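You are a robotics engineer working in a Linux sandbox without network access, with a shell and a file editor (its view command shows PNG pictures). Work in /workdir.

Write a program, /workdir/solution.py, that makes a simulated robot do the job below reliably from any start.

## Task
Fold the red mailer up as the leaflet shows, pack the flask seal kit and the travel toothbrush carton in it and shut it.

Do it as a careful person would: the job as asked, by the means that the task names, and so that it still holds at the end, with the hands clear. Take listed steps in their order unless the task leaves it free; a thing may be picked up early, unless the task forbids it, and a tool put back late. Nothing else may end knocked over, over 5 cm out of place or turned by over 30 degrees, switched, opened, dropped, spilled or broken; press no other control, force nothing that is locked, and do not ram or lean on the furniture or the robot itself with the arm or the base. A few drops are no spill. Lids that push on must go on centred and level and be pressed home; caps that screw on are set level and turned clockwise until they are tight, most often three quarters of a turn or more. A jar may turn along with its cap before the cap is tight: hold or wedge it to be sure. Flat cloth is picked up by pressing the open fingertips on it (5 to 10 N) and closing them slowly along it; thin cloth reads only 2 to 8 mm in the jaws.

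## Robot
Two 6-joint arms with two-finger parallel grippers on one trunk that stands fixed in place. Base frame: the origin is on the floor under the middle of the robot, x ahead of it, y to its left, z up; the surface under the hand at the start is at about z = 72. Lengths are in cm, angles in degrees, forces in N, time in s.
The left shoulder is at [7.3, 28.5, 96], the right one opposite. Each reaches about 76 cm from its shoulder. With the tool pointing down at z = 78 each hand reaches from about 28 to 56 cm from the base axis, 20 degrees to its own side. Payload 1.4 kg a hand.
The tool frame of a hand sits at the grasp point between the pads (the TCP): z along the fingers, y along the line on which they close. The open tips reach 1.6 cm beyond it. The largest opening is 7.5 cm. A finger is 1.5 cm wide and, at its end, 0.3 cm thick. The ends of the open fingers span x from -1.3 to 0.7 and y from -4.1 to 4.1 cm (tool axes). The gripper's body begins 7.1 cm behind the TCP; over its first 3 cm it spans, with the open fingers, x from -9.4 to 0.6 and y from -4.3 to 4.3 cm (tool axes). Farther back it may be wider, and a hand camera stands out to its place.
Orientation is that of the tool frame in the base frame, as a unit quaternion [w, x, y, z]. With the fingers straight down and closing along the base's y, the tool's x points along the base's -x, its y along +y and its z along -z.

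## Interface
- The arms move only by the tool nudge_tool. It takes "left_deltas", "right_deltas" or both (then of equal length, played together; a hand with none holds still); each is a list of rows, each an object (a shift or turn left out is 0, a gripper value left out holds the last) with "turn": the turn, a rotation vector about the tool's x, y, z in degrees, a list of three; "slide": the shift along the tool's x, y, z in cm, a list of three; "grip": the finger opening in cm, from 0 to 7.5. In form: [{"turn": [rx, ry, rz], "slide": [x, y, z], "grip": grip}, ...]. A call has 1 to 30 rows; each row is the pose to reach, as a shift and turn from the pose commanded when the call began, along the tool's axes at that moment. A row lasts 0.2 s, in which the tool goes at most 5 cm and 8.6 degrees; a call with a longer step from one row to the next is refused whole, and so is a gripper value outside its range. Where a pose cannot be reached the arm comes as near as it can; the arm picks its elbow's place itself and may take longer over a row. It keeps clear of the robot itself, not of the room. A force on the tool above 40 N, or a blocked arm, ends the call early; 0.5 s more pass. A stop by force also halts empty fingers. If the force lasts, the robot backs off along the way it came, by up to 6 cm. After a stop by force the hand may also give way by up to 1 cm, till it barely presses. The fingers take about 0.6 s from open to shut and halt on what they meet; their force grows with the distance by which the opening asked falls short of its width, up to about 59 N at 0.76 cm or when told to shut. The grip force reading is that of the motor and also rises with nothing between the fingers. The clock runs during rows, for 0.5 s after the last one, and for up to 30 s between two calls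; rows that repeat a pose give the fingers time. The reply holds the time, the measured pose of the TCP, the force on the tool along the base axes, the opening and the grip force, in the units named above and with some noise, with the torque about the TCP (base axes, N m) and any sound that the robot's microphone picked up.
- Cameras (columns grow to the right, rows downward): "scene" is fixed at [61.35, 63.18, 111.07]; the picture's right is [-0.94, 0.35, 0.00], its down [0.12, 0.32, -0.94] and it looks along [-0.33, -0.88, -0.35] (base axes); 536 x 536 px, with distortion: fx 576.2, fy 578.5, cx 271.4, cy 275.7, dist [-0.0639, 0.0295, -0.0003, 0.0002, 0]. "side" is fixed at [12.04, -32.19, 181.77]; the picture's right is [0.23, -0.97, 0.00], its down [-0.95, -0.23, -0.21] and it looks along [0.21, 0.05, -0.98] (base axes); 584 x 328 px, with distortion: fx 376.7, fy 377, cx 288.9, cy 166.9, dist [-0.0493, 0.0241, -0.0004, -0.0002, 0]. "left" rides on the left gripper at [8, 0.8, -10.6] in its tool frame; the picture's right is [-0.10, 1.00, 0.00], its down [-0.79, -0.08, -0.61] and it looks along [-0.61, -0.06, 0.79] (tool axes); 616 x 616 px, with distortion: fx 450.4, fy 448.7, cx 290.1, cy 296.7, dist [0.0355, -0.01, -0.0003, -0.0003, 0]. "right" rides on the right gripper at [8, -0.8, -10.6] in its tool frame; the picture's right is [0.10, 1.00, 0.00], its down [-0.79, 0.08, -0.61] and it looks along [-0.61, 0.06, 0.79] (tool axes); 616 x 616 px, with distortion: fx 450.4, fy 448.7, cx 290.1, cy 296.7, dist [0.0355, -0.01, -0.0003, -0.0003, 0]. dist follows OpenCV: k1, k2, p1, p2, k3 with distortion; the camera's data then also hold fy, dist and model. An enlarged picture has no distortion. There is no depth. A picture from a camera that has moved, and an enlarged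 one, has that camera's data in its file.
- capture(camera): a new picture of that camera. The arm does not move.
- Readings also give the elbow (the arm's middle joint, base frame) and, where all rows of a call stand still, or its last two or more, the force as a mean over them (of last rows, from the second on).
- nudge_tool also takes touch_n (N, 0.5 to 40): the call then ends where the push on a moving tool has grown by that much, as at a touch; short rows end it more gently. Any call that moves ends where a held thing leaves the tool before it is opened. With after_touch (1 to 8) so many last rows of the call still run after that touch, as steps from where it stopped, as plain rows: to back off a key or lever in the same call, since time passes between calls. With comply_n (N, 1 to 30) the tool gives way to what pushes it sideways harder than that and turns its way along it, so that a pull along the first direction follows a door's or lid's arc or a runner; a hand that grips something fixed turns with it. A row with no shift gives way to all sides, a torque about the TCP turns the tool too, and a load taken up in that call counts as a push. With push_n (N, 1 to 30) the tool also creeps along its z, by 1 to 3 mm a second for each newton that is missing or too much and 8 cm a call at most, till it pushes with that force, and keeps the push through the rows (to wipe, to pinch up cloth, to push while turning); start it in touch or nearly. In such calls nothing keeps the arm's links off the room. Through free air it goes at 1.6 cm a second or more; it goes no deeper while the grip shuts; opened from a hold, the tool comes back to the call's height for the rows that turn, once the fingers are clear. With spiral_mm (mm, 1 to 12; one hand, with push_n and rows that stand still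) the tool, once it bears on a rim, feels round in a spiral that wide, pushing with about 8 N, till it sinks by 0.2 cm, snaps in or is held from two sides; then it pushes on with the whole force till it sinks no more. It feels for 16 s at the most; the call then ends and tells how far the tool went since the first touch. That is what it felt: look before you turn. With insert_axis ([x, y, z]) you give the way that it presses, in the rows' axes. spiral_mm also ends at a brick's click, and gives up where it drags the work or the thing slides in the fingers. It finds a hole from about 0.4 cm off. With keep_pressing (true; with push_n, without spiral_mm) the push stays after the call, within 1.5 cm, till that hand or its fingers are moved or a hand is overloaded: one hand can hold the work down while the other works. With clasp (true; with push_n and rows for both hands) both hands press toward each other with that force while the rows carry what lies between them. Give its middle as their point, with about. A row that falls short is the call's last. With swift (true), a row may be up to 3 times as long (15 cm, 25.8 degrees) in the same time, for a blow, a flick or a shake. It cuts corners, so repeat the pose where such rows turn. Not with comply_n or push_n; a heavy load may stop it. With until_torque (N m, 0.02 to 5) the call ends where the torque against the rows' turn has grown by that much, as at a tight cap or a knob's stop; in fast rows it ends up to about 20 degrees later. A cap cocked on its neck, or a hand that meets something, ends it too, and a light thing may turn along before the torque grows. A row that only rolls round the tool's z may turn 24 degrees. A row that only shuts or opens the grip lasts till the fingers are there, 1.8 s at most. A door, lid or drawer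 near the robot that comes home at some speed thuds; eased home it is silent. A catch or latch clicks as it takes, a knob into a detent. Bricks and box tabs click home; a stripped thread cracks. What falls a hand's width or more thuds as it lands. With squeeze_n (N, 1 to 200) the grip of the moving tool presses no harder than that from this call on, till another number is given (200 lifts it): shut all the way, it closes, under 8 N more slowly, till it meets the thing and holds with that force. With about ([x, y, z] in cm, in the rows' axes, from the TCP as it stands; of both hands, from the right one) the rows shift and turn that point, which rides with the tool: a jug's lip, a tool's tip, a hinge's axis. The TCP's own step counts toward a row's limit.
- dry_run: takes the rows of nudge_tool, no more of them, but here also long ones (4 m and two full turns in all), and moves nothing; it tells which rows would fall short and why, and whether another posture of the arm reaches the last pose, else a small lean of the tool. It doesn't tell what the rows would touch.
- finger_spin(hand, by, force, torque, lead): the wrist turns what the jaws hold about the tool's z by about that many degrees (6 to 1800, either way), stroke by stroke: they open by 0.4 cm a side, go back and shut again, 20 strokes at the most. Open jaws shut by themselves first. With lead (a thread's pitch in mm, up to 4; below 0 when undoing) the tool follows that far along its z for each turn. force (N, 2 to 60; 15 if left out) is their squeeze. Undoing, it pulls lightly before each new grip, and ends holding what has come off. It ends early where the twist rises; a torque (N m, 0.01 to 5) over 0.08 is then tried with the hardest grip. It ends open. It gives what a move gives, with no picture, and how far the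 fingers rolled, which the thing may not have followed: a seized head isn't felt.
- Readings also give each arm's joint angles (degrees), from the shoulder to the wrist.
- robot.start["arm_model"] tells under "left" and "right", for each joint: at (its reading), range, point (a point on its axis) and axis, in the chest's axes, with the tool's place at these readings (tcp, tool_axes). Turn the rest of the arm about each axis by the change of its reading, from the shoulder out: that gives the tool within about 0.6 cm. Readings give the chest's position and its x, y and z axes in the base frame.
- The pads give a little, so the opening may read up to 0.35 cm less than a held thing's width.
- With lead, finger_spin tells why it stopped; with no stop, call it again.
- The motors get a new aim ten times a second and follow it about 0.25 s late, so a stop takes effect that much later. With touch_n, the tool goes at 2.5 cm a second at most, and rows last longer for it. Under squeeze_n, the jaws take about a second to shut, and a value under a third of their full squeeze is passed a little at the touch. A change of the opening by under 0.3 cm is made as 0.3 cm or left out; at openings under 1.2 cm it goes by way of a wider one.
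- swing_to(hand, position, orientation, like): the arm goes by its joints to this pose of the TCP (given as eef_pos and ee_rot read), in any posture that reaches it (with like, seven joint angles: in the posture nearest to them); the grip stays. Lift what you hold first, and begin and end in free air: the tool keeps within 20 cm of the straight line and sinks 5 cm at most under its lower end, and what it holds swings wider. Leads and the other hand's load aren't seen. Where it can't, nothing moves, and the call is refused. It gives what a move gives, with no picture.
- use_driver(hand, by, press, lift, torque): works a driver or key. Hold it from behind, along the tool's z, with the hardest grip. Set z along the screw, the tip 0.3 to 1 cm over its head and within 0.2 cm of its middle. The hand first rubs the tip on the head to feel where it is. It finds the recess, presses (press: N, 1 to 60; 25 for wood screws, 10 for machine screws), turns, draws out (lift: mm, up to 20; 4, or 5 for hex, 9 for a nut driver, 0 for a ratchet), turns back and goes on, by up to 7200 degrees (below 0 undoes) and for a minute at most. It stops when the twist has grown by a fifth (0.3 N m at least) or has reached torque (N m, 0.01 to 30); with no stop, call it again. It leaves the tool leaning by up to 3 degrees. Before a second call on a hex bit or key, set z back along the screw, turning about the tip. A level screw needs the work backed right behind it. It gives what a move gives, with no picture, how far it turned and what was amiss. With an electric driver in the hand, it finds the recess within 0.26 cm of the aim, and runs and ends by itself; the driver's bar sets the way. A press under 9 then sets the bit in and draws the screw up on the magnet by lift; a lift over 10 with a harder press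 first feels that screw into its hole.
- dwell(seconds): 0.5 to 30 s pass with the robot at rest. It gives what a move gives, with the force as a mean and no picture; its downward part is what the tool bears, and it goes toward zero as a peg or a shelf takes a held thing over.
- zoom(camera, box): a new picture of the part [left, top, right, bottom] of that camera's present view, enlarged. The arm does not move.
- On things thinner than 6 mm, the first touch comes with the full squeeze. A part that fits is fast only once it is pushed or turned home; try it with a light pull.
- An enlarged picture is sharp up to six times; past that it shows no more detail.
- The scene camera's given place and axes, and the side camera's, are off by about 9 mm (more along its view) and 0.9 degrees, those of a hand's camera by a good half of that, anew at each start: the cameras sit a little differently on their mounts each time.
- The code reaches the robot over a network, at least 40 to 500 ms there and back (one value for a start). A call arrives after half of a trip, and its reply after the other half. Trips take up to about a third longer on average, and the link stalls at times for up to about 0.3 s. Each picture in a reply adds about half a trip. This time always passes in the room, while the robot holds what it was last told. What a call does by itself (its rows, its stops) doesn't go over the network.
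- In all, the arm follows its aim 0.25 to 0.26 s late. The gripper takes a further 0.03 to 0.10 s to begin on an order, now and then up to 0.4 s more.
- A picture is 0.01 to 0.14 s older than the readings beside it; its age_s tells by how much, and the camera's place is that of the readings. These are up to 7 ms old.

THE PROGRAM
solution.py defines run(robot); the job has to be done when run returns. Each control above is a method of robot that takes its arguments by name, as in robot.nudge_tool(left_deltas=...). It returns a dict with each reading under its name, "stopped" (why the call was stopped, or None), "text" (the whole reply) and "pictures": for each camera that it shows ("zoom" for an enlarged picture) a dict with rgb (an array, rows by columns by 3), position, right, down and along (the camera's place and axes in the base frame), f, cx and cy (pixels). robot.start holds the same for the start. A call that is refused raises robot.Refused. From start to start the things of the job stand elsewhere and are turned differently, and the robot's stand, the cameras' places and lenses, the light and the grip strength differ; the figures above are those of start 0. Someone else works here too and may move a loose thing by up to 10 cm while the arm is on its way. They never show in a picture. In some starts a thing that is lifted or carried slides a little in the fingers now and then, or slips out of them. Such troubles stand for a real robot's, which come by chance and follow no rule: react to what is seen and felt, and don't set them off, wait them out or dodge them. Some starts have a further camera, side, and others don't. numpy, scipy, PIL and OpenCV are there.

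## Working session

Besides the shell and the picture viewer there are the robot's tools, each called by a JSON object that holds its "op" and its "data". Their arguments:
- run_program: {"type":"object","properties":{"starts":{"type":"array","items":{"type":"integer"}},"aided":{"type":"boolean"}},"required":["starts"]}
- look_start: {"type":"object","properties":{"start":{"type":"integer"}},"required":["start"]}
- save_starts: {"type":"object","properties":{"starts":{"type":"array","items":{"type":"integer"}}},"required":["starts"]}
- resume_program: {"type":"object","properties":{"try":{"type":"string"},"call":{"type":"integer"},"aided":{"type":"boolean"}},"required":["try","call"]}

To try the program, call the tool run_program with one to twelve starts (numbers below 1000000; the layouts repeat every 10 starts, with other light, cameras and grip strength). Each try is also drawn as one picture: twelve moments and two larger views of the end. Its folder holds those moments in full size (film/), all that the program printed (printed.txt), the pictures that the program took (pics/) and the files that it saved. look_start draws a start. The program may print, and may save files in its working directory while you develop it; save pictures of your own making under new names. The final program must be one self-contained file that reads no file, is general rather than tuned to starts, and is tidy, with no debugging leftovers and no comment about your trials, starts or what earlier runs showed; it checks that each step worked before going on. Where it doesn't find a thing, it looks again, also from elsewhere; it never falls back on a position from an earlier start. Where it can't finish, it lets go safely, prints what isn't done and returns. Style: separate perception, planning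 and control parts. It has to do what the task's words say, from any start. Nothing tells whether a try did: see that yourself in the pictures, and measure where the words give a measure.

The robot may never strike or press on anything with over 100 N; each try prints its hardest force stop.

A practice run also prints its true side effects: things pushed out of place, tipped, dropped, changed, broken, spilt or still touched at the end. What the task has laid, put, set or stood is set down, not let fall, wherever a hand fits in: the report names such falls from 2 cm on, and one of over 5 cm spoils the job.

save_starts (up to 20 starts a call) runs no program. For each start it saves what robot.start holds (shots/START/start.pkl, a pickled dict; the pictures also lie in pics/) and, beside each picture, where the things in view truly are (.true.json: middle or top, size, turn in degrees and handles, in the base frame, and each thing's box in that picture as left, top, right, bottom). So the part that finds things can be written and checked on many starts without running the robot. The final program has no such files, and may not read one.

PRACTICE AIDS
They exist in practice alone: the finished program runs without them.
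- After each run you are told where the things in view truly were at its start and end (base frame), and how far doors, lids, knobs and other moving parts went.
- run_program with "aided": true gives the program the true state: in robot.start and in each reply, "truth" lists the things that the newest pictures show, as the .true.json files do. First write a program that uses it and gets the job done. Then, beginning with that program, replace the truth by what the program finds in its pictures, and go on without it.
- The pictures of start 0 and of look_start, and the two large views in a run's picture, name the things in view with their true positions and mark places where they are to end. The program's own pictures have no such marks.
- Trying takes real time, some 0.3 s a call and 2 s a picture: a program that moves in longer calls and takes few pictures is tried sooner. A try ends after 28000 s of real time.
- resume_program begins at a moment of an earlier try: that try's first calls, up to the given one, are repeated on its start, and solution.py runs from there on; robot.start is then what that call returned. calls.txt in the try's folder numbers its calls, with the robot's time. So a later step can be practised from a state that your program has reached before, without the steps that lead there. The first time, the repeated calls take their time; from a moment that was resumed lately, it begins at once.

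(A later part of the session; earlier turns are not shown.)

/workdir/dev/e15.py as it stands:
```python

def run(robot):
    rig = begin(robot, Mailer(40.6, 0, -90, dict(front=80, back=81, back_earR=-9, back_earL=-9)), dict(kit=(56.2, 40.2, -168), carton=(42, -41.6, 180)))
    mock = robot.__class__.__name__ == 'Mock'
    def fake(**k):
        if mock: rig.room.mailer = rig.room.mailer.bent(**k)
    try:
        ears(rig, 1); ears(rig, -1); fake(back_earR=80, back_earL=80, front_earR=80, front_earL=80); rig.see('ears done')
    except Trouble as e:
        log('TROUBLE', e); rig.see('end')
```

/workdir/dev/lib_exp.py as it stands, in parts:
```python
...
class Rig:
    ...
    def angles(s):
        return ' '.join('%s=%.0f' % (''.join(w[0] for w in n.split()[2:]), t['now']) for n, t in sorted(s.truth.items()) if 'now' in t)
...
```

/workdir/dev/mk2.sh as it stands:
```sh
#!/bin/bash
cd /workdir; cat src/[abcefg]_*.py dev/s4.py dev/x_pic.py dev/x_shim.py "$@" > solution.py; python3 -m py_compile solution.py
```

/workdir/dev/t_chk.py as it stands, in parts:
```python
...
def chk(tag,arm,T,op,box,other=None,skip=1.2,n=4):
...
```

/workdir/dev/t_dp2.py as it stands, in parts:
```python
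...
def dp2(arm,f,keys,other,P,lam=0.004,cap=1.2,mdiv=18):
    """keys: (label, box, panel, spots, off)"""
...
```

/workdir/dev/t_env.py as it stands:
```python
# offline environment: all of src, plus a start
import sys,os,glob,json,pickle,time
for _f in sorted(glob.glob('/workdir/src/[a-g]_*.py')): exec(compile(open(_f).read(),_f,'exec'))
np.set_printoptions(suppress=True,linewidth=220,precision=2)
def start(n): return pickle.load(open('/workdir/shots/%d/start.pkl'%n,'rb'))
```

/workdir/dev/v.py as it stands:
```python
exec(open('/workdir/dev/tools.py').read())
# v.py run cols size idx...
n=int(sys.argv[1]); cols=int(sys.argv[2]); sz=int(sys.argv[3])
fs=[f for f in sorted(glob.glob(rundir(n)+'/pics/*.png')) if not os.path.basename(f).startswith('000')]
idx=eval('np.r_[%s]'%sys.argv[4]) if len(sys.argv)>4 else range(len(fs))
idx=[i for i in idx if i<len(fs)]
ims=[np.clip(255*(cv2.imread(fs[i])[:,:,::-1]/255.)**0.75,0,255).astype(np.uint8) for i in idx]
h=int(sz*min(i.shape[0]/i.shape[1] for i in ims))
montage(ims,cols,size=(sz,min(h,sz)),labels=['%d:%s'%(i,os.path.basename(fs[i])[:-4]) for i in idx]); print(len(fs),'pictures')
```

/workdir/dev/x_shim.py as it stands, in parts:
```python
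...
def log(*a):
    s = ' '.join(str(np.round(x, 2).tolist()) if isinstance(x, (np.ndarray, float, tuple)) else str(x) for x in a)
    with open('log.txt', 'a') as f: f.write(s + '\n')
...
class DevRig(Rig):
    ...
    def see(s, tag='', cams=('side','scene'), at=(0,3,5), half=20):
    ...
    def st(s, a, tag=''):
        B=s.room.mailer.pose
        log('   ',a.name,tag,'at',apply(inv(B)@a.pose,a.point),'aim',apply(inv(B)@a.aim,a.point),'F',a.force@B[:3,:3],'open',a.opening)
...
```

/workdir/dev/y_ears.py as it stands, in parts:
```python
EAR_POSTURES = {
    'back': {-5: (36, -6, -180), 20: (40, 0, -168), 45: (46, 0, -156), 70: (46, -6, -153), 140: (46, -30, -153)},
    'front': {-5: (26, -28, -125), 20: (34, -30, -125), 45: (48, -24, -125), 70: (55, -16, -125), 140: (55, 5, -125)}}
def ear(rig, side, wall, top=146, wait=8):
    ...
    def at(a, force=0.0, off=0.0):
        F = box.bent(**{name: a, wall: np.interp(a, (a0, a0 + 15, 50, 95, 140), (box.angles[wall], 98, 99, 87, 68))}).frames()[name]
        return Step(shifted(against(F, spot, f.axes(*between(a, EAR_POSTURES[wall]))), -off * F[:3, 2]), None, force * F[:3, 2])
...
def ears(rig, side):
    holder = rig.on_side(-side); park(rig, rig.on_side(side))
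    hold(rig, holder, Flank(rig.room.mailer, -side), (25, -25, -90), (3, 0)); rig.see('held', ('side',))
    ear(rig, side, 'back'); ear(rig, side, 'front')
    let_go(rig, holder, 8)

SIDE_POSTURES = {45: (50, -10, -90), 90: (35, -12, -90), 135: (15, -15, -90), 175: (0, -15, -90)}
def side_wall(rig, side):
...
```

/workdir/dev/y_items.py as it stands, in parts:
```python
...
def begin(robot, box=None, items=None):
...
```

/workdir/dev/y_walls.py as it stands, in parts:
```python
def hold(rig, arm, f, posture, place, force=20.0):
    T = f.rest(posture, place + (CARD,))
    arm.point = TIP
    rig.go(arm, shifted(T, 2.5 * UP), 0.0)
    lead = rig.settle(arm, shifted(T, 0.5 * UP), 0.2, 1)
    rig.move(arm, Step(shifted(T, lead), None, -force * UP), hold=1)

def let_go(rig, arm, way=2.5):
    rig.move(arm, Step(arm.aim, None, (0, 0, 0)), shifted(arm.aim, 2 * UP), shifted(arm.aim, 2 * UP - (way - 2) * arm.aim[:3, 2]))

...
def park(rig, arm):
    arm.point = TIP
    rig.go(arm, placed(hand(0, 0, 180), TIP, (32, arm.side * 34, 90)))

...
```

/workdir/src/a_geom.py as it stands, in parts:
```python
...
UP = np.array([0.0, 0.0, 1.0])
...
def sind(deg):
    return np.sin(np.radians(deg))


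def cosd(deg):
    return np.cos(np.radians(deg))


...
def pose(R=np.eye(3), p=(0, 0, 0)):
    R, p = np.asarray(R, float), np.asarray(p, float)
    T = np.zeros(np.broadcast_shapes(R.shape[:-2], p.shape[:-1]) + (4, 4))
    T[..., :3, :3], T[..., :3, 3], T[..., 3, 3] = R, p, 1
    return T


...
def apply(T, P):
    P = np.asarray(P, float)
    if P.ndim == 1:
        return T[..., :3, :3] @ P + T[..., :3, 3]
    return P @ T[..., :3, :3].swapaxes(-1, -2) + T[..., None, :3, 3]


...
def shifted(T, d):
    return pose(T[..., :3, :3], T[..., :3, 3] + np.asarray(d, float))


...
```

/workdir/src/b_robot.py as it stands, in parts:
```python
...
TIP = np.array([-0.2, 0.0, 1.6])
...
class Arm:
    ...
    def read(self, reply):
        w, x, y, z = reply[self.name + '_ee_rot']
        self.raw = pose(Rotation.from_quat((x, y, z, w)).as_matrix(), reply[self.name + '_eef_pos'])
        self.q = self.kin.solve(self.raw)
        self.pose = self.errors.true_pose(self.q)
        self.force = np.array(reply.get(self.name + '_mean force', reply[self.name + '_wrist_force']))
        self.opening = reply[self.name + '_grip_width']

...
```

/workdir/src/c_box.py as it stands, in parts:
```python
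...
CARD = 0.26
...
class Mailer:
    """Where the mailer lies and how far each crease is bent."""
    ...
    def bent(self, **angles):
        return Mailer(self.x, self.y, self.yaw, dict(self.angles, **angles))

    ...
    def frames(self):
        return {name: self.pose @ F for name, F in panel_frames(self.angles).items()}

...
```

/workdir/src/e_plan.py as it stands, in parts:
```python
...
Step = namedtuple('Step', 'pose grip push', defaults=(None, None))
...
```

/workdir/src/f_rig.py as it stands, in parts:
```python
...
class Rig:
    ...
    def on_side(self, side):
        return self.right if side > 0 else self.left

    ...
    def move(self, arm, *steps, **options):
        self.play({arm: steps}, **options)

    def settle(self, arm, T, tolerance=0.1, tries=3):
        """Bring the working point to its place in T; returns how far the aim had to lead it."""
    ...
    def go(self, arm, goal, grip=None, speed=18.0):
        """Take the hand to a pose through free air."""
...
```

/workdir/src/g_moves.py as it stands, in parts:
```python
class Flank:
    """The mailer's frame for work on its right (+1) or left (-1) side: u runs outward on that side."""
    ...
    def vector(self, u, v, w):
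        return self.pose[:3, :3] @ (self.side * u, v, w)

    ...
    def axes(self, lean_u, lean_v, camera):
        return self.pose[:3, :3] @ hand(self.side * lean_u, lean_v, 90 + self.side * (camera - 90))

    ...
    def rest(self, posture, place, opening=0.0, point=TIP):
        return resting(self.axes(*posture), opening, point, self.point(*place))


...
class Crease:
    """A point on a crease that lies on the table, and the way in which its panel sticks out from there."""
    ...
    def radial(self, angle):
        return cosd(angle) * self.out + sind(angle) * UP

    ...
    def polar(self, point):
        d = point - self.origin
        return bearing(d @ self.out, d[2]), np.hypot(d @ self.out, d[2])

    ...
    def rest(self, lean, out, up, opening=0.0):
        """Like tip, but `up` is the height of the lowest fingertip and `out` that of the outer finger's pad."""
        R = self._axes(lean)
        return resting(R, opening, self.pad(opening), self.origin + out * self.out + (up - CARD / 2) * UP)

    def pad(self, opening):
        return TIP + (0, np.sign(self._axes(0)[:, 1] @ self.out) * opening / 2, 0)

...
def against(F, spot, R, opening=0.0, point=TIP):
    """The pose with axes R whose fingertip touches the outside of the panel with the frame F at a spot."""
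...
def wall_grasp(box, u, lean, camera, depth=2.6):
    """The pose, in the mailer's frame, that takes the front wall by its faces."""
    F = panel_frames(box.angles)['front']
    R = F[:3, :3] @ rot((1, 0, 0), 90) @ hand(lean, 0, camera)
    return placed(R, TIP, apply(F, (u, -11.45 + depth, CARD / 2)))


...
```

{"op": "resume_program", "data": {"try": "039_start4", "call": 114, "aided": true}}

```text
start 4: the program ran to its end; ended at 387 s after 71 calls; force stops 0; side effects: none; picture: runs/042_start4/film.png
truly, at the start (base frame, cm): red mailer middle [45.6, 6.1, 72.1], turned -102.0 degrees; flask seal kit middle [56.2, 40.2, 72.9], turned -168.0 degrees; red mailer inside top [46.0, 6.0, 72.3], turned -102.0 degrees; travel toothbrush carton middle [52.6, -21.5, 72.9], turned -156.0 degrees; red mailer right inner wall middle [41.3, -13.3, 72.1], turned to -0.0 degrees (shut 90.0, open 0.0); red mailer right wall top middle [42.0, -10.0, 72.1], turned to -0.0 degrees (shut 90.0, open 0.0); red mailer left inner wall middle [49.9, 25.5, 72.1], turned to -0.0 degrees (shut 90.0, open 0.0)
truly, at the end (base frame, cm): red mailer middle [43.1, 0.0, 72.1], turned -88.0 degrees; flask seal kit middle [56.2, 40.2, 72.9], turned -168.0 degrees; red mailer inside top [43.5, 0.1, 72.3], turned -88.0 degrees; travel toothbrush carton middle [42.0, -41.6, 72.9], turned -180.0 degrees; red mailer left front ear middle [37.1, 11.6, 75.1], turned to 1.0 degrees (shut 90.0, open 0.0); red mailer left wall top middle [42.5, 16.5, 72.2], turned to 0.6 degrees (shut 90.0, open 0.0); red mailer right front ear middle [38.2, -11.8, 75.2], turned to 9.6 degrees (shut 90.0, open 0.0); red mailer left outer wall middle [42.7, 13.0, 72.2],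 turned to 0.0 degrees (shut 90.0, open 0.0); red mailer front wall middle [37.5, -0.1, 75.2], turned to 81.4 degrees (shut 90.0, open 0.0); red mailer left inner wall middle [42.4, 19.9, 72.2], turned to -0.0 degrees (shut 90.0, open 0.0); red mailer right back ear middle [47.8, -9.6, 75.8], turned to 82.2 degrees (shut 90.0, open 0.0); red mailer left back ear middle [47.1, 10.0, 75.8], turned to 81.1 degrees (shut 90.0, open 0.0); red mailer right outer wall middle [43.5, -13.0, 72.2], turned to 0.0 degrees (shut 90.0, open 0.0); red mailer back wall middle [49.5, 0.3, 75.0], turned to 65.3 degrees (shut 90.0, open 0.0); red mailer right wall top middle [43.6, -16.4, 72.2], turned to 0.4 degrees (shut 90.0, open 0.0); red mailer right lid wing middle [53.3, -10.6, 82.4], turned to 0.0 degrees (shut 90.0, open 0.0)
truly, parts that move: red mailer right inner wall turns from 90 (shut) to 0 (open) degrees: -0 at the start, -0 to -0 on the way, -0 at the end; red mailer right wall top turns from 90 (shut) to 0 (open) degrees: -0 at the start, -0 to 0.4 on the way, 0.4 at the end; red mailer left inner wall turns from 90 (shut) to 0 (open) degrees: -0 at the start, -0 to -0 on the way, -0 at the end; red mailer right front ear turns from 90 (shut) to 0 (open) degrees: -1.1 at the start, -1.1 to 23.4 on the way, 9.6 at the end; red mailer front wall turns from 90 (shut) to 0 (open) degrees: 79.8 at the start, 79.8 to 102.3 on the way, 81.4 at the end; red mailer right outer wall turns from 90 (shut) to 0 (open) degrees: 0.3 at the start, -0 to 0.3 on the way, 0 at the end; red mailer right lid wing turns from 90 (shut) to 0 (open) degrees: 0 at the start, 0 to 0 on the way, 0 at the end; red mailer right back ear turns from 90 (shut) to 0 (open) degrees: -9.2 at the start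, -9.2 to 139.2 on the way, 82.2 at the end
```

```bash
cd /workdir; sed -i "s/cat \$(find \$d -name log.txt)/cat \$(find \$d -name log.txt) | sed 's\/front_ear\/fe\/g; s\/back_ear\/be\/g'/" dev/lg; dev/lg | grep -v item
```

```text
#7 held box 40.6 0.0 -90 back=81 beL=-9 beR=-9 front=80 feL=-1 feR=-1
    right  at [12.36, 7.88, 3.85] aim [12.38, 7.98, 3.9] F [0.7, 0.3, 1.1] open 0.0
#10 behind box 40.6 0.0 -90 back=81 beL=-9 beR=-9 front=80 feL=-1
    right  at [12.27, 2.41, 3.7] aim [12.36, 2.97, 3.99] F [0.91, 0.8, 1.2] open 0.0
#12 40 box 40.6 -0.1 -90 back=87 beL=-9 beR=60 front=80 feL=-1 feR=-1
    right  at [9.56, 1.75, 4.47] aim [9.97, 2.07, 4.37] F [1.02, 2.62, -2.18] open 0.0
#14 90 box 40.6 -0.1 -90 back=82 beL=-9 beR=98 front=80 feL=-1 feR=-1
    right  at [6.99, 5.1, 4.78] aim [6.9, 4.84, 4.73] F [2.22, -2.57, 2.91] open 0.0
#16 146 box 40.6 -0.1 -90 back=59 beL=-9 beR=139 front=80 feL=-1 feR=-1
#20 beR box 40.6 -0.1 -90 back=64 beL=-9 beR=82 front=80 feL=-1 feR=-1
    right  at [12.63, -7.95, 3.84] aim [12.66, -7.86, 3.86] F [1.1, 0.5, 1.5] open 0.0
#24 behind box 40.6 -0.1 -90 back=64 beL=-9 beR=82 front=80 feL=-1 feR=-1
    right  at [12.13, -3.61, 3.7] aim [12.2, -2.77, 3.96] F [0.8, -4.17, 1.12] open 0.0
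#26 40 box 40.9 -0.1 -88 back=64 beL=-9 beR=82 front=96 feL=-1 feR=23
    right  at [9.96, -3.9, 4.22] aim [9.84, -2.72, 4.37] F [4.4, -4.62, 1.15] open 0.0
#28 90 box 41.6 0.0 -84 back=65 beL=-9 beR=82 front=96 feL=-1 feR=23
    right  at [7.53, -7.28, 5.03] aim [6.64, -6.33, 4.83] F [8.82, -5.81, 6.46] open 0.0
#30 146 box 41.6 0.1 -84 back=65 beL=-9 beR=82 front=98 feL=-1 feR=19
#34 feR box 42.0 0.1 -82 back=66 beL=-9 beR=82 front=84 feL=-1 feR=11
#41 held box 42.0 0.2 -82 back=66 beL=-9 beR=82 front=81 feL=-1 feR=10
    left  at [-12.25, 9.03, 2.88] aim [-12.35, 9.07, 2.91] F [-0.7, -2.12, 0.7] open 0.0
#44 behind box 42.0 0.2 -82 back=66 beL=-9 beR=82 front=81 feR=10
    left  at [-12.26, 2.09, 3.6] aim [-12.36, 2.97, 3.99] F [-0.17, 1.4, 0.25] open 0.0
#46 40 box 42.0 0.2 -82 back=85 beL=61 beR=82 front=81 feL=-1 feR=10
    left  at [-9.84, 1.88, 4.58] aim [-10.07, 2.07, 4.37] F [-1.74, 2.22, -2.94] open 0.0
#48 90 box 42.0 0.2 -82 back=84 beL=93 beR=82 front=81 feL=-1 feR=10
    left  at [-7.07, 5.27, 4.83] aim [-7.0, 4.84, 4.73] F [-2.64, -2.15, 2.36] open 0.0
#50 146 box 42.0 0.2 -82 back=61 beL=137 beR=82 front=81 feL=-1 feR=10
#54 beL box 42.0 0.2 -82 back=64 beL=81 beR=82 front=81 feL=-1 feR=10
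    left  at [-12.67, -7.73, 3.78] aim [-12.66, -7.74, 3.94] F [-1.21, -0.74, 2.2] open 0.0
#58 behind box 42.0 0.2 -82 back=64 beL=81 beR=82 front=81 feL=-1 feR=10
    left  at [-12.12, -3.99, 3.72] aim [-12.2, -2.77, 3.96] F [-1.04, -5.17, 3.94] open 0.0
#60 40 box 42.1 0.2 -82 back=64 beL=81 beR=82 front=100 feL=14 feR=10
    left  at [-10.47, -3.02, 4.33] aim [-9.94, -2.17, 4.37] F [-8.63, -4.77, 4.05] open 0.0
#62 90 box 43.0 0.0 -87 back=65 beL=81 beR=82 front=102 feL=13 feR=10
    left  at [-6.97, -6.98, 5.53] aim [-6.99, -6.2, 4.83] F [-4.25, -4.07, 7.11] open 0.0
#64 146 box 43.0 -0.1 -88 back=65 beL=81 beR=82 front=102 feL=10 feR=10
#68 feL box 43.1 -0.1 -88 back=65 beL=81 beR=82 front=82 feL=1 feR=10
#71 ears done box 43.1 0.0 -88 back=65 beL=81 beR=82 front=81 feL=1 feR=10
```

```bash
cd /workdir; cat > /tmp/t1.py <<'EOF'
exec(open('/workdir/dev/t_dp2.py').read())
P=list(itertools.product(range(0,65,8),range(-40,41,8),range(-180,-59,15)))
for x in (41.5,):
  box=Mailer(x,0,-90,dict(front=80,back=78)); f=Flank(box,1)
  other=(L,Flank(box,-1).rest((25,-25,-90),(3,0,CARD)),0)
  for wall,s in (('back',1),('front',-1)):
   for sp in (7.3,8.0):
    name=wall+'_earR'; b0=box.bent(back_earR=80) if s<0 else box
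    print(x,wall); dp2(R,f,[(a,b0.bent(**{name:a,wall:w}),name,[(13,s*sp)],off) for a,w,off in ((-3,80,1),(-3,80,0),(20,88,0),(45,88,0),(70,86,0),(95,82,0),(120,76,0),(140,70,0))],other,P,lam=0.001)
EOF
time python3 /tmp/t1.py
```

```text
41.5 back
   -3 [64, -16, -90] [13.   7.3] c0.5 m16 a17.0
   -3 [64, -16, -75] [13.   7.3] c-0.1 m16 a16.7
   20 [64, -8, -75] [13.   7.3] c0.4 m15 a16.3
   45 [64, -8, -75] [13.   7.3] c0.9 m15 a15.4
   70 [64, -24, -90] [13.   7.3] c1.1 m20 a13.9
   95 [56, -32, -90] [13.   7.3] c1.2 m33 a12.2
   120 [48, -40, -105] [13.   7.3] c1.4 m27 a10.7
   140 [48, -40, -105] [13.   7.3] c1.3 m29 a9.9
41.5 back
   -3 [64, -16, -75] [13.  8.] c0.5 m16 a17.1
   -3 [64, -16, -75] [13.  8.] c-0.1 m16 a16.8
   20 [64, -8, -75] [13.  8.] c0.4 m15 a16.4
   45 [64, -8, -75] [13.  8.] c0.9 m15 a15.5
   70 [64, -24, -90] [13.  8.] c1.1 m20 a14.0
   95 [56, -32, -90] [13.  8.] c1.2 m33 a12.3
   120 [48, -40, -90] [13.  8.] c1.3 m30 a10.9
   140 [48, -40, -90] [13.  8.] c1.2 m32 a10.2
41.5 front
   -3 [48, -32, -135] [13.  -7.3] c1.0 m19 a16.9
   -3 [56, -32, -135] [13.  -7.3] c0.5 m15 a16.6
   20 [48, -32, -135] [13.  -7.3] c0.8 m27 a16.0
   45 [48, -32, -135] [13.  -7.3] c1.1 m30 a14.8
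   70 [56, -24, -120] [13.  -7.3] c1.3 m27 a13.7
   95 [56, -16, -120] [13.  -7.3] c1.2 m26 a12.4
   120 [56, -8, -120] [13.  -7.3] c1.2 m25 a11.2
   140 [56, -8, -120] [13.  -7.3] c1.0 m26 a10.4
41.5 front
   -3 [48, -32, -135] [13. -8.] c1.0 m19 a16.9
   -3 [56, -32, -135] [13. -8.] c0.6 m16 a16.7
   20 [56, -32, -135] [13. -8.] c0.9 m22 a16.1
   45 [56, -32, -135] [13. -8.] c1.2 m24 a15.0
   70 [56, -24, -135] [13. -8.] c1.3 m27 a13.8
   95 [56, -16, -135] [13. -8.] c1.3 m26 a12.6
   120 [56, -8, -135] [13. -8.] c1.2 m25 a11.2
   140 [48, 0, -135] [13. -8.] c1.0 m31 a10.3
real	0m8.205s
user	0m7.250s
sys	0m1.090s
```

```bash
cd /workdir; cat > /tmp/t1.py <<'EOF'
exec(open('/workdir/dev/t_chk.py').read())
box=Mailer(41,0,-90,dict(front=84,back=82)); f=Flank(box,-1)
for v in (-2,-1.5,-1,-.5,0,.5,1): chk('%.1f'%v,L,f.rest((25,-25,-90),(3,v,CARD)),0,box,n=6)
EOF
python3 /tmp/t1.py
```

```text
-2.0       m  49 q[ 33  37 126 -18  83  35] | front:-0.0(palm) front_earL:0.2(palm) base:0.8(f1) table:1.0(f1) lid:2.6(f7) wingL:2.7(f7) | tip base:0.0 table:0.3 
-1.5       m  50 q[ 33  38 125 -17  83  35] | front:0.2(palm) front_earL:0.3(palm) base:0.8(f1) table:1.0(f1) lid:2.1(f7) wingL:2.2(f7) | tip base:0.0 table:0.3 
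-1.0       m  51 q[ 32  38 124 -17  83  35] | front:0.5(palm) front_earL:0.6(palm) base:0.8(f1) table:1.0(f1) lid:1.6(f7) wingL:1.7(f7) | tip base:0.0 table:0.3 
-0.5       m  53 q[ 32  39 122 -16  82  34] | base:0.8(f1) front:0.9(palm) front_earL:1.0(palm) table:1.0(f1) lid:1.1(f7) wingL:1.2(f7) | tip base:0.0 table:0.3 
0.0        m  54 q[ 31  39 121 -15  82  34] | lid:0.6(f7) wingL:0.8(f7) base:0.8(f1) table:1.0(f1) front:1.3(palm) front_earL:1.4(palm) | tip base:0.0 table:0.3 
0.5        m  55 q[ 31  40 120 -15  82  34] | lid:0.1(f7) wingL:0.3(f7) base:0.8(f1) table:1.0(f1) back:1.5(f7) back_earL:1.6(f7) | tip base:0.0 table:0.3 
1.0        m  56 q[ 31  41 119 -14  82  33] | lid:-0.4(f7) wingL:-0.1(f7) base:0.8(f1) table:1.0(f1) back:1.4(f7) back_earL:1.5(f7) | tip base:0.0 table:0.3 
```

```bash
cd /workdir; python3 - <<'EOF'
s=open('/workdir/dev/y_ears.py').read()
s=s.replace("(box.angles[wall], 98, 99, 87, 68)","(box.angles[wall], 88, 88, 82, 68)")
s=s.replace("""    hold(rig, holder, Flank(rig.room.mailer, -side), (25, -25, -90), (3, 0)); rig.see('held', ('side',))
    ear(rig, side, 'back'); ear(rig, side, 'front')
    let_go(rig, holder, 8)
""","""    for wall, v in (('back', 0.2), ('front', -1.7)):
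        hold(rig, holder, Flank(rig.room.mailer, -side), (25, -25, -90), (3, v)); rig.see('held', ('side',))
        ear(rig, side, wall)
        let_go(rig, holder, 2 if wall == 'back' else 8)
""")
open('/workdir/dev/y_ears.py','w').write(s)
EOF
dev/mk2.sh dev/y_items.py dev/y_drag.py dev/y_walls.py dev/y_ears.py dev/e15.py && python3 dev/mock2.py 4 100
```

```text
open 0.0
#81 146 box 40.6 0.0 -90 
#85 front_earL box 40.6 0.0 -90 
#88 ears done box 40.6 0.0 -90 

ok 88 calls 163 s robot 1 s cpu
```

{"op": "resume_program", "data": {"try": "039_start4", "call": 114, "aided": true}}

```text
start 4: the program ran to its end; ended at 405 s after 84 calls; force stops 0; side effects: none; picture: runs/043_start4/film.png
truly, at the start (base frame, cm): red mailer middle [45.6, 6.1, 72.1], turned -102.0 degrees; flask seal kit middle [56.2, 40.2, 72.9], turned -168.0 degrees; red mailer inside top [46.0, 6.0, 72.3], turned -102.0 degrees; travel toothbrush carton middle [52.6, -21.5, 72.9], turned -156.0 degrees; red mailer right inner wall middle [41.3, -13.3, 72.1], turned to -0.0 degrees (shut 90.0, open 0.0); red mailer right wall top middle [42.0, -10.0, 72.1], turned to -0.0 degrees (shut 90.0, open 0.0); red mailer left inner wall middle [49.9, 25.5, 72.1], turned to -0.0 degrees (shut 90.0, open 0.0)
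truly, at the end (base frame, cm): red mailer middle [41.0, -0.1, 72.1], turned -90.0 degrees; flask seal kit middle [56.2, 40.2, 72.9], turned -168.0 degrees; red mailer inside top [41.4, -0.1, 72.3], turned -90.0 degrees; travel toothbrush carton middle [42.0, -41.6, 72.9], turned -180.0 degrees; red mailer right front ear middle [36.6, -9.7, 75.8], turned to 88.4 degrees (shut 90.0, open 0.0); red mailer left front ear middle [36.8, 9.3, 75.8], turned to 92.6 degrees (shut 90.0, open 0.0); red mailer left wall top middle [41.1, 16.3, 72.2], turned to -0.0 degrees (shut 90.0, open 0.0); red mailer left outer wall middle [41.1, 12.9, 72.2], turned to 0.0 degrees (shut 90.0, open 0.0); red mailer front wall middle [34.6, -0.1, 75.0], turned to 66.4 degrees (shut 90.0, open 0.0); red mailer left inner wall middle [41.1, 19.7, 72.2], turned to -0.0 degrees (shut 90.0, open 0.0); red mailer left back ear middle [45.5, 9.7, 75.8], turned to 80.6 degrees (shut 90.0, open 0.0); red mailer right back ear middle [45.3, -10.0, 75.8], turned to 82.0 degrees (shut 90.0, open 0.0); red mailer right outer wall middle [40.9, -13.1, 72.2], turned to 0.3 degrees (shut 90.0, open 0.0); red mailer back wall middle [47.5, -0.2, 75.0], turned to 64.5 degrees (shut 90.0, open 0.0); red mailer right wall top middle [40.9, -16.6, 72.2], turned to 0.0 degrees (shut 90.0, open 0.0); red mailer left lid wing middle [51.1, 10.8, 82.3], turned to 0.0 degrees (shut 90.0, open 0.0)
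truly, parts that move: red mailer right inner wall turns from 90 (shut) to 0 (open) degrees: -0 at the start, -0 to -0 on the way, -0 at the end; red mailer right wall top turns from 90 (shut) to 0 (open) degrees: -0 at the start, -0 to -0 on the way, 0 at the end; red mailer left inner wall turns from 90 (shut) to 0 (open) degrees: -0 at the start, -0 to -0 on the way, -0 at the end; red mailer right front ear turns from 90 (shut) to 0 (open) degrees: -1.1 at the start, -1.1 to 149.6 on the way, 88.4 at the end; red mailer front wall turns from 90 (shut) to 0 (open) degrees: 79.8 at the start, 60.2 to 82.4 on the way, 66.4 at the end; red mailer right outer wall turns from 90 (shut) to 0 (open) degrees: 0.3 at the start, 0.3 to 0.3 on the way, 0.3 at the end; red mailer right lid wing turns from 90 (shut) to 0 (open) degrees: 0 at the start, 0 to 0 on the way, 0 at the end; red mailer right back ear turns from 90 (shut) to 0 (open) degrees: -9.2 at the start, -9.2 to 138.6 on the way, 82 at the end
```

```bash
cd /workdir; dev/lg | grep '^[#>T]'; tail -4 runs/043*/calls.txt
```

```text
#7 held box 40.6 0.0 -90 back=81 beL=-9 beR=-9 front=80 feL=-1 feR=-1
#10 behind box 40.6 0.0 -90 back=81 beL=-9 beR=-9 front=80 feL=-1
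#12 40 box 40.6 0.0 -90 back=86 beL=-9 beR=50 front=80 feL=-1 feR=-1
#14 90 box 40.6 0.0 -90 back=81 beL=-9 beR=99 front=80 feL=-1 feR=-1
#16 146 box 40.6 0.0 -90 back=58 beL=-9 beR=139 front=80 feL=-1 feR=-1
#20 beR box 40.6 -0.1 -90 back=64 beL=-9 beR=82 front=80 feL=-1 feR=-1
#26 held box 40.7 -0.1 -90 back=64 beL=-9 beR=82 front=80 feL=-1 feR=-1
#30 behind box 40.7 -0.1 -90 back=64 beL=-9 beR=82 front=80 feL=-1 feR=-1
#32 40 box 40.7 -0.1 -90 back=64 beL=-9 beR=82 front=82 feL=-1 feR=48
#34 90 box 40.7 -0.1 -90 back=64 beL=-9 beR=82 front=78 feL=-1 feR=98
#36 146 box 40.7 -0.1 -90 back=64 beL=-9 beR=82 front=60 feL=-1 feR=149
#40 feR box 40.7 -0.1 -90 back=64 beL=-9 beR=82 front=65 feL=-1 feR=89
#47 held box 40.8 -0.2 -90 back=64 beL=-9 beR=82 front=65 feL=-1 feR=89
#51 behind box 40.8 -0.2 -90 back=64 beL=-9 beR=82 front=65 feR=89
#53 40 box 40.8 -0.2 -90 back=85 beL=48 beR=82 front=65 feL=-1 feR=89
#55 90 box 40.8 -0.2 -90 back=83 beL=95 beR=82 front=65 feL=-1 feR=89
#57 146 box 40.8 -0.2 -90 back=59 beL=136 beR=82 front=65 feL=-1 feR=89
#61 beL box 40.8 -0.2 -90 back=64 beL=81 beR=82 front=65 feL=-1 feR=89
#67 held box 40.8 -0.1 -90 back=64 beL=81 beR=82 front=66 feL=-1 feR=89
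#71 behind box 40.8 -0.1 -90 back=64 beL=81 beR=82 front=66 feL=-1 feR=89
#73 40 box 41.0 -0.2 -90 back=64 beL=81 beR=82 front=66 feL=54 feR=89
#75 90 box 41.0 -0.2 -90 back=64 beL=81 beR=82 front=66 feL=93 feR=88
#77 146 box 41.0 -0.2 -90 back=64 beL=81 beR=82 front=66 feL=155 feR=89
#81 feL box 41.0 -0.2 -90 back=64 beL=81 beR=82 front=66 feL=93 feR=89
#84 ears done box 41.0 -0.1 -90 back=64 beL=81 beR=82 front=66 feL=93 feR=88
195 401.5 s zoom
196 404.5 s nudge_tool
197 404.5 s zoom
198 404.6 s zoom
```

```bash
cd /workdir; cat >> dev/y_ears.py <<'EOF'

def right_wall(rig, side, wall, top=92):
    arm = rig.on_side(side); box = rig.room.mailer; f = Flank(box, side); arm.point = TIP
    R = f.axes(*EAR_POSTURES[wall][-5]); spot = (side * 8.2, 9.6 if wall == 'back' else -9.6)
    def at(a, force=0.0, off=0.0):
        F = box.bent(**{wall: a}).frames()[wall]
        return Step(shifted(against(F, spot, R), -off * F[:3, 2]), None, force * F[:3, 2])
    a0 = box.angles[wall]; T = at(a0, 0, 1.0).pose
    rig.go(arm, shifted(T, f.vector(3, 0, 0.5)), 0.0)
    rig.move(arm, T, *[at(a, 2.5) for a in np.linspace(a0, top, 4)], speed=6, hold=2); rig.st(arm); rig.see('pushed', ('side',))
    rig.move(arm, at(a0, 0, 1), shifted(T, f.vector(3, 0, 0.5))); rig.see(wall, ('side',))
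EOF
cat > dev/e16.py <<'EOF'

def run(robot):
    rig = begin(robot, Mailer(41, -0.1, -90, dict(front=66, back=64, back_earR=82, back_earL=81, front_earR=88, front_earL=93)), dict(kit=(56.2, 40.2, -168), carton=(42, -41.6, 180)))
    try:
        side_wall(rig, 1)
    except Trouble as e:
        log('TROUBLE', e); rig.see('end')
EOF
cat > /tmp/t1.py <<'EOF'
exec(open('/workdir/dev/t_dp2.py').read())
P=list(itertools.product(range(0,65,8),range(-40,41,8),range(-180,180,15)))
box=Mailer(41,0,-90,dict(front=66,back=64,back_earR=82,front_earR=85)); f=Flank(box,1)
other=(L,Flank(box,-1).rest((25,-25,-90),(3,0,CARD)),0)
for wall,s in (('back',1),('front',-1)):
    print(wall); dp2(R,f,[(a,box.bent(**{wall:a}),wall,[(8.3,s*9.6)],off) for a,off in ((64,1),(64,0),(92,0))],other,P,lam=0.004)
EOF
python3 /tmp/t1.py; dev/mk2.sh dev/y_items.py dev/y_drag.py dev/y_walls.py dev/y_ears.py dev/e16.py && python3 dev/mock2.py 4 100
```

```text
back
   64 [64, -16, -120] [8.3 9.6] c0.4 m19 a13.7
   64 [64, -16, -135] [8.3 9.6] c-0.1 m18 a13.2
   92 [64, -8, -120] [8.3 9.6] c0.2 m16 a12.4
front
   64 [56, -24, -135] [ 8.3 -9.6] c1.0 m19 a13.2
   64 [64, -24, -135] [ 8.3 -9.6] c0.4 m11 a12.8
   92 [64, -24, -135] [ 8.3 -9.6] c0.6 m18 a12.0
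2.4, 3.0] F [-0.1, 0.1, -0.6] open 3.0
#47 open box 41.0 -0.1 -90 
#51 side done box 41.0 -0.1 -90 

ok 51 calls 65 s robot 0 s cpu
```

{"op": "resume_program", "data": {"try": "043_start4", "call": 196, "aided": true}}

```text
start 4: the program ran to its end; ended at 462 s after 49 calls; force stops 0; side effects: none; picture: runs/044_start4/film.png
truly, at the start (base frame, cm): red mailer middle [45.6, 6.1, 72.1], turned -102.0 degrees; flask seal kit middle [56.2, 40.2, 72.9], turned -168.0 degrees; red mailer inside top [46.0, 6.0, 72.3], turned -102.0 degrees; travel toothbrush carton middle [52.6, -21.5, 72.9], turned -156.0 degrees; red mailer right inner wall middle [41.3, -13.3, 72.1], turned to -0.0 degrees (shut 90.0, open 0.0); red mailer right wall top middle [42.0, -10.0, 72.1], turned to -0.0 degrees (shut 90.0, open 0.0); red mailer left inner wall middle [49.9, 25.5, 72.1], turned to -0.0 degrees (shut 90.0, open 0.0)
truly, at the end (base frame, cm): red mailer middle [41.1, -0.3, 72.1], turned -90.0 degrees; flask seal kit middle [56.2, 40.2, 72.9], turned -168.0 degrees; red mailer inside top [41.5, -0.3, 72.3], turned -90.0 degrees; travel toothbrush carton middle [42.0, -41.6, 72.9], turned -180.0 degrees; red mailer left front ear middle [36.8, 9.1, 75.8], turned to 92.6 degrees (shut 90.0, open 0.0); red mailer right front ear middle [36.7, -9.8, 75.8], turned to 88.8 degrees (shut 90.0, open 0.0); red mailer front wall middle [34.6, -0.2, 75.0], turned to 65.6 degrees (shut 90.0, open 0.0); red mailer left back ear middle [45.5, 9.6, 75.8], turned to 80.6 degrees (shut 90.0, open 0.0); red mailer left outer wall middle [41.1, 12.7, 72.2], turned to 0.0 degrees (shut 90.0, open 0.0); red mailer right back ear middle [45.5,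 -10.1, 75.8], turned to 81.9 degrees (shut 90.0, open 0.0); red mailer right outer wall middle [41.0, -13.3, 72.2], turned to 0.0 degrees (shut 90.0, open 0.0); red mailer back wall middle [47.6, -0.3, 75.0], turned to 64.6 degrees (shut 90.0, open 0.0); red mailer right wall top middle [41.0, -16.7, 72.2], turned to 2.8 degrees (shut 90.0, open 0.0); red mailer left wall top middle [41.1, 16.2, 72.2], turned to -0.0 degrees (shut 90.0, open 0.0); red mailer left lid wing middle [51.1, 10.7, 82.3], turned to 0.0 degrees (shut 90.0, open 0.0); red mailer lid middle [51.1, -0.3, 82.3], turned to -0.2 degrees (shut 90.0, open 0.0)
truly, parts that move: red mailer right inner wall turns from 90 (shut) to 0 (open) degrees: -0 at the start, -2.1 to -0 on the way, -1.6 at the end; red mailer right wall top turns from 90 (shut) to 0 (open) degrees: -0 at the start, -0 to 2.8 on the way, 2.8 at the end; red mailer left inner wall turns from 90 (shut) to 0 (open) degrees: -0 at the start, -0 to -0 on the way, -0 at the end; red mailer right front ear turns from 90 (shut) to 0 (open) degrees: -1.1 at the start, -1.1 to 149.6 on the way, 88.8 at the end; red mailer front wall turns from 90 (shut) to 0 (open) degrees: 79.8 at the start, 60.2 to 82.4 on the way, 65.6 at the end; red mailer right outer wall turns from 90 (shut) to 0 (open) degrees: 0.3 at the start, -0 to 0.3 on the way, 0 at the end; red mailer right lid wing turns from 90 (shut) to 0 (open) degrees: 0 at the start, 0 to 0 on the way, 0 at the end; red mailer right back ear turns from 90 (shut) to 0 (open) degrees: -9.2 at the start, -9.2 to 138.6 on the way, 81.9 at the end
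```

```bash
cd /workdir; dev/lg | grep -v item
```

```text
#8 held box 41.0 -0.1 -90 back=64 beL=81 beR=82 front=66 feL=93 feR=88
   pry 36 41.44 -1.76 [0.0, 0.1, -1.0]
#15 top box 41.0 -0.2 -90 back=64 beL=81 beR=82 front=66 feL=93 feR=88 innerR=-2 topR=3
#17 pried box 41.0 -0.2 -90 back=64 beL=81 beR=82 front=66 feL=93 feR=88 innerR=-2 topR=3
    right  at [22.72, -2.29, 0.5] aim [21.24, -2.4, 0.47] F [8.4, 0.2, 1.9] open 0.0
#21 under box 41.0 -0.2 -90 back=64 beL=81 beR=82 front=66 feL=93 feR=88 innerR=-2 topR=2
    right  at [9.33, -2.39, 11.21] aim [10.1, -2.4, 10.69] F [0.07, 0.12, -1.18] open 0.0
#24 a90 box 41.0 -0.2 -90 back=64 beL=81 beR=82 front=66 feL=93 feR=88 topR=3
    right  at [6.29, -2.42, 10.21] aim [7.8, -2.38, 9.89] F [2.75, -3.75, 0.18] open 0.81
#27 a130 box 41.0 -0.2 -90 back=64 beL=81 beR=82 front=66 feL=93 feR=88 topR=3
    right  at [8.74, -2.88, 6.82] aim [9.36, -2.4, 7.43] F [2.52, -2.65, -0.01] open 7.37
#30 a175 box 41.0 -0.2 -90 back=64 beL=81 beR=82 front=66 feL=93 feR=88 innerR=-2 topR=3
    right  at [10.07, -3.14, 4.25] aim [9.55, -2.4, 5.0] F [0.67, -1.5, 1.55] open 7.37
#33 w5 box 41.0 -0.2 -90 back=64 beL=81 beR=82 front=66 feL=93 feR=88 innerR=-2 topR=3
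    right  at [10.11, -3.19, 2.32] aim [9.55, -2.4, 3.0] F [-0.34, -0.16, 1.85] open 5.97
#36 w3 box 41.0 -0.2 -90 back=64 beL=81 beR=82 front=66 feL=93 feR=88 innerR=-2 topR=3
    right  at [10.24, -3.32, 2.18] aim [9.55, -2.4, 3.0] F [-0.39, -0.09, 0.53] open 2.47
#39 2.5 box 41.0 -0.2 -90 back=64 beL=81 beR=82 front=66 feL=93 feR=88 innerR=-2 topR=3
    right  at [9.64, -2.73, 2.49] aim [9.55, -2.4, 3.0] F [-0.51, -0.08, -0.35] open 0.23
#42 pinched box 41.1 -0.2 -90 back=65 beL=81 beR=82 front=66 feL=93 feR=90 innerR=-2 topR=3
    right  at [9.66, -2.82, 2.49] aim [9.55, -2.5, 3.0] F [-0.55, 0.48, -0.78] open 3.04
#45 open box 41.1 -0.2 -90 back=65 beL=81 beR=82 front=66 feL=93 feR=89 innerR=-2 topR=3
#49 side done box 41.1 -0.3 -90 back=65 beL=81 beR=82 front=66 feL=93 feR=89 topR=3
```

```bash
cd /workdir; cat > dev/e17.py <<'EOF'

def pry2(rig, arm, c, lever, top, opening=2.5, lean=9, F=7.5):
    arm.point = c.pad(opening)
    def at(a, r): return c.rest(lean, r * cosd(a), r * sind(a), opening)
    rig.go(arm, shifted(at(0, lever + 1.8), 2.5 * UP), opening)
    lead = rig.settle(arm, shifted(at(0, lever + 1.6), 0.6 * UP), 0.15, 2); rig.st(arm, 'above'); log(lead)
    rig.move(arm, Step(shifted(at(0, lever + 1.5), lead), None, -2 * UP), hold=2, speed=4); rig.st(arm, 'down'); rig.see('down', (arm.name,))
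    rig.move(arm, Step(at(0, lever), None, -F * c.out - 2 * UP), hold=2, speed=4); rig.st(arm, 'in'); rig.see('in', (arm.name, 'side'))
    def arc(a): return Step(at(a, lever), None, -F * c.radial(a) + 1.5 * c.radial(a + 90))
    for a in (4, 10, 20, top):
        rig.move(arm, arc(a), speed=4.5, hold=1); rig.st(arm, a); rig.see(a, (arm.name, 'side'))
    got, radius = c.polar(apply(arm.pose, arm.point))
    rig.move(arm, Step(at(got, lever + 2.2), None, (0, 0, 0)), speed=5)

def run(robot):
    rig = begin(robot, Mailer(41, -0.1, -90, dict(front=66, back=64, back_earR=82, back_earL=81, front_earR=88, front_earL=93)), dict(kit=(56.2, 40.2, -168), carton=(42, -41.6, 180)))
    try:
        side = 1
        arm, holder = rig.on_side(side), rig.on_side(-side); park(rig, arm)
        hold(rig, holder, Flank(rig.room.mailer, -side), (25, -25, -90), (3, 0))
        box = rig.see('held', ('side',)); f = Flank(box, side); k = f.letter
        c = Crease(f, (9.84, -2.4), (1, 0), -90)
        pry2(rig, arm, c, 13.1, 36, F=6); rig.see('pried', ('side',))
    except Trouble as e:
        log('TROUBLE', e); rig.see('end')
EOF
dev/mk2.sh dev/y_items.py dev/y_drag.py dev/y_walls.py dev/y_ears.py dev/e17.py && python3 dev/mock2.py 4 100
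```

```text
44, -2.4, 7.71] F [-0.1, 0.1, -0.6] open 2.5
#30 36 box 41.0 -0.1 -90 
#32 pried box 41.0 -0.1 -90 

ok 32 calls 37 s robot 0 s cpu
```

{"op": "resume_program", "data": {"try": "043_start4", "call": 196, "aided": true}}

```text
start 4: the program ran to its end; ended at 436 s after 31 calls; force stops 0; side effects: spares mailer is still touched; picture: runs/045_start4/film.png
truly, at the start (base frame, cm): red mailer middle [45.6, 6.1, 72.1], turned -102.0 degrees; flask seal kit middle [56.2, 40.2, 72.9], turned -168.0 degrees; red mailer inside top [46.0, 6.0, 72.3], turned -102.0 degrees; travel toothbrush carton middle [52.6, -21.5, 72.9], turned -156.0 degrees; red mailer right inner wall middle [41.3, -13.3, 72.1], turned to -0.0 degrees (shut 90.0, open 0.0); red mailer right wall top middle [42.0, -10.0, 72.1], turned to -0.0 degrees (shut 90.0, open 0.0); red mailer left inner wall middle [49.9, 25.5, 72.1], turned to -0.0 degrees (shut 90.0, open 0.0)
truly, at the end (base frame, cm): red mailer middle [41.0, -0.2, 72.1], turned -90.0 degrees; flask seal kit middle [56.2, 40.2, 72.9], turned -168.0 degrees; red mailer inside top [41.4, -0.2, 72.3], turned -90.0 degrees; travel toothbrush carton middle [42.0, -41.6, 72.9], turned -180.0 degrees; red mailer left front ear middle [36.8, 9.3, 75.8], turned to 92.6 degrees (shut 90.0, open 0.0); red mailer front wall middle [34.6, -0.1, 75.0], turned to 66.4 degrees (shut 90.0, open 0.0); red mailer left back ear middle [45.5, 9.7, 75.8], turned to 80.6 degrees (shut 90.0, open 0.0); red mailer back wall middle [47.5, -0.2, 75.0], turned to 64.5 degrees (shut 90.0, open 0.0); red mailer left outer wall middle [41.1, 12.8, 72.2], turned to 0.0 degrees (shut 90.0, open 0.0); red mailer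 right inner wall middle [40.8, -20.0, 72.3], turned to -1.6 degrees (shut 90.0, open 0.0); red mailer right wall top middle [40.9, -16.6, 72.2], turned to 3.5 degrees (shut 90.0, open 0.0); red mailer left wall top middle [41.1, 16.3, 72.2], turned to -0.0 degrees (shut 90.0, open 0.0); red mailer right front ear middle [36.6, -9.7, 75.8], turned to 88.4 degrees (shut 90.0, open 0.0); red mailer right outer wall middle [40.9, -13.2, 72.2], turned to 0.2 degrees (shut 90.0, open 0.0); red mailer lid middle [51.0, -0.2, 82.3], turned to -0.2 degrees (shut 90.0, open 0.0); red mailer right back ear middle [45.3, -10.0, 75.8], turned to 82.0 degrees (shut 90.0, open 0.0)
truly, parts that move: red mailer right inner wall turns from 90 (shut) to 0 (open) degrees: -0 at the start, -1.6 to 12.1 on the way, -1.6 at the end; red mailer right wall top turns from 90 (shut) to 0 (open) degrees: -0 at the start, -0 to 12.7 on the way, 3.5 at the end; red mailer left inner wall turns from 90 (shut) to 0 (open) degrees: -0 at the start, -0 to -0 on the way, -0 at the end; red mailer right front ear turns from 90 (shut) to 0 (open) degrees: 88.4 at the start, 88.4 to 88.4 on the way, 88.4 at the end; red mailer left front ear turns from 90 (shut) to 0 (open) degrees: 92.6 at the start, 92.6 to 92.6 on the way, 92.6 at the end; red mailer left wall top turns from 90 (shut) to 0 (open) degrees: -0 at the start, -0 to -0 on the way, -0 at the end; red mailer left outer wall turns from 90 (shut) to 0 (open) degrees: 0 at the start, 0 to 0 on the way, 0 at the end; red mailer front wall turns from 90 (shut) to 0 (open) degrees: 66.4 at the start, 66.4 to 66.4 on the way, 66.4 at the end
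```

```bash
cd /workdir; dev/lg | grep -v item | sed 's/back=64 beL=81 beR=82 front=66 feL=93 feR=88//'; python3 dev/v.py 45 4 380 '1,2,4,6'
```

```text
#8 held box 41.0 -0.1 -90 
    right above at [24.55, -2.47, 0.57] aim [24.68, -2.38, 0.67] F [0.1, 7.7, -3.5] open 2.5
[0.02, -0.14, 0.07]
    right down at [24.5, -2.64, 0.07] aim [24.58, -2.38, 0.07] F [0.92, 0.72, 6.06] open 2.5
#14 down box 41.0 -0.2 -90 
    right in at [22.65, -2.5, 0.12] aim [22.84, -2.4, 0.01] F [7.3, -4.99, 3.77] open 2.54
#17 in box 41.0 -0.2 -90 
    right 4 at [22.62, -2.44, 1.14] aim [22.81, -2.4, 0.92] F [5.1, -0.5, -1.2] open 2.54
#20 4 box 41.0 -0.2 -90  innerR=2 outerR=3 topR=2
    right 10 at [22.39, -2.47, 2.49] aim [22.64, -2.4, 2.28] F [5.6, 0.9, 0.0] open 2.54
#23 10 box 41.0 -0.2 -90  innerR=6 outerR=5 topR=6
    right 20 at [21.61, -2.49, 4.66] aim [22.05, -2.4, 4.49] F [4.2, -0.6, -0.3] open 2.54
#26 20 box 41.0 -0.2 -90  innerR=12 outerR=8 topR=13
    right 36 at [18.25, -2.3, 7.59] aim [20.34, -2.4, 7.71] F [0.1, -1.4, -1.9] open 2.5
#29 36 box 41.0 -0.2 -90  innerR=-2 topR=4
#31 pried box 41.0 -0.2 -90  innerR=-2 topR=4
13 pictures
```

View /tmp/a.png

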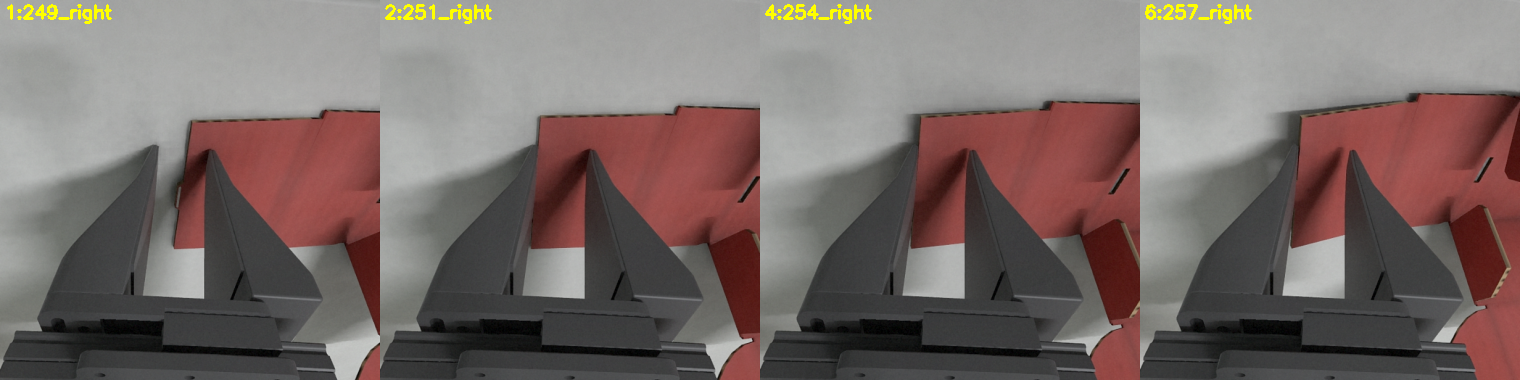

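```bash
cd /workdir; cat > /tmp/t1.py <<'EOF'
exec(open('/workdir/dev/t_dp2.py').read())
P=list(itertools.product(range(0,65,8),range(-40,41,8),range(-180,180,15)))
box=Mailer(41,0,-90,dict(front=86,back=64,back_earR=82,front_earR=85)); f=Flank(box,1)
for u,lean in ((-3.5,-15),(-5,-20)):
  for a in (64,86):
    b=box.bent(front=a); G=b.pose@wall_grasp(b,u,lean,180); chk('grip',L,G,3.5,b); chk('pre',L,shifted(G,-4.5*G[:3,2]),3.5,b)
other=(L,G,0.3)
for sp in ((12.3,16.5),(11,14.5)):
    dp2(R,f,[(a,box.bent(back=a),'wingR',[sp],off) for a,off in ((62,1),(62,0),(92,0))],other,P,lam=0.004)
EOF
python3 /tmp/t1.py
```

```text
grip       m  45 q[ 52  28 130  -6 100 -44] | front:1.6(f1) table:3.3(f1) front_earL:4.2(f7) base:4.8(f1) | tip front:1.6 table:2.5 
pre        m  42 q[ 54  18 133   1 101 -42] | zone1:2.3(arm) front:3.2(f1) front_earL:4.1(f2) zone0:5.8(palm) | tip front:2.3 front_earL:4.3 
grip       m  64 q[ 42  35 108  24  82 -47] | front:1.6(f1) front_earL:4.2(f7) table:4.5(f1) base:4.6(f1) | tip front:1.6 table:3.6 
pre        m  57 q[ 41  28 108  31  81 -48] | front:3.2(f1) front_earL:4.1(f2) zone1:7.1(arm) table:8.9(f1) | tip front:2.3 front_earL:4.3 
grip       m  38 q[ 48  25 137 -14  95 -48] | front:1.6(f2) front_earL:2.9(f5) table:3.2(f1) base:4.8(f1) | tip front:1.6 table:2.4 
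pre        m  34 q[ 49  13 141  -6  95 -47] | zone1:2.0(arm) front:3.0(f1) front_earL:3.0(f1) zone0:5.7(palm) | tip front:2.2 front_earL:2.7 
grip       m  60 q[ 39  31 115  18  77 -50] | front:1.6(f1) front_earL:2.9(f5) table:4.5(f1) base:4.5(f1) | tip front:1.6 table:3.5 
pre        m  60 q[ 37  23 115  26  77 -52] | front:3.0(f1) front_earL:3.0(f1) zone1:6.4(arm) table:8.7(f1) | tip front:2.2 front_earL:2.7 
   62 [64, -24, -150] [12.3 16.5] c0.2 m17 a17.6
   62 [0, -40, -180] [12.3 16.5] c0.2 m11 a3.8
   92 [0, 8, -135] [12.3 16.5] c0.1 m8 a4.4
   62 [64, -16, -165] [11.  14.5] c-0.1 m16 a16.8
   62 [0, -40, -180] [11.  14.5] c0.2 m9 a2.3
   92 [8, 8, -120] [11.  14.5] c0.2 m15 a7.0
```

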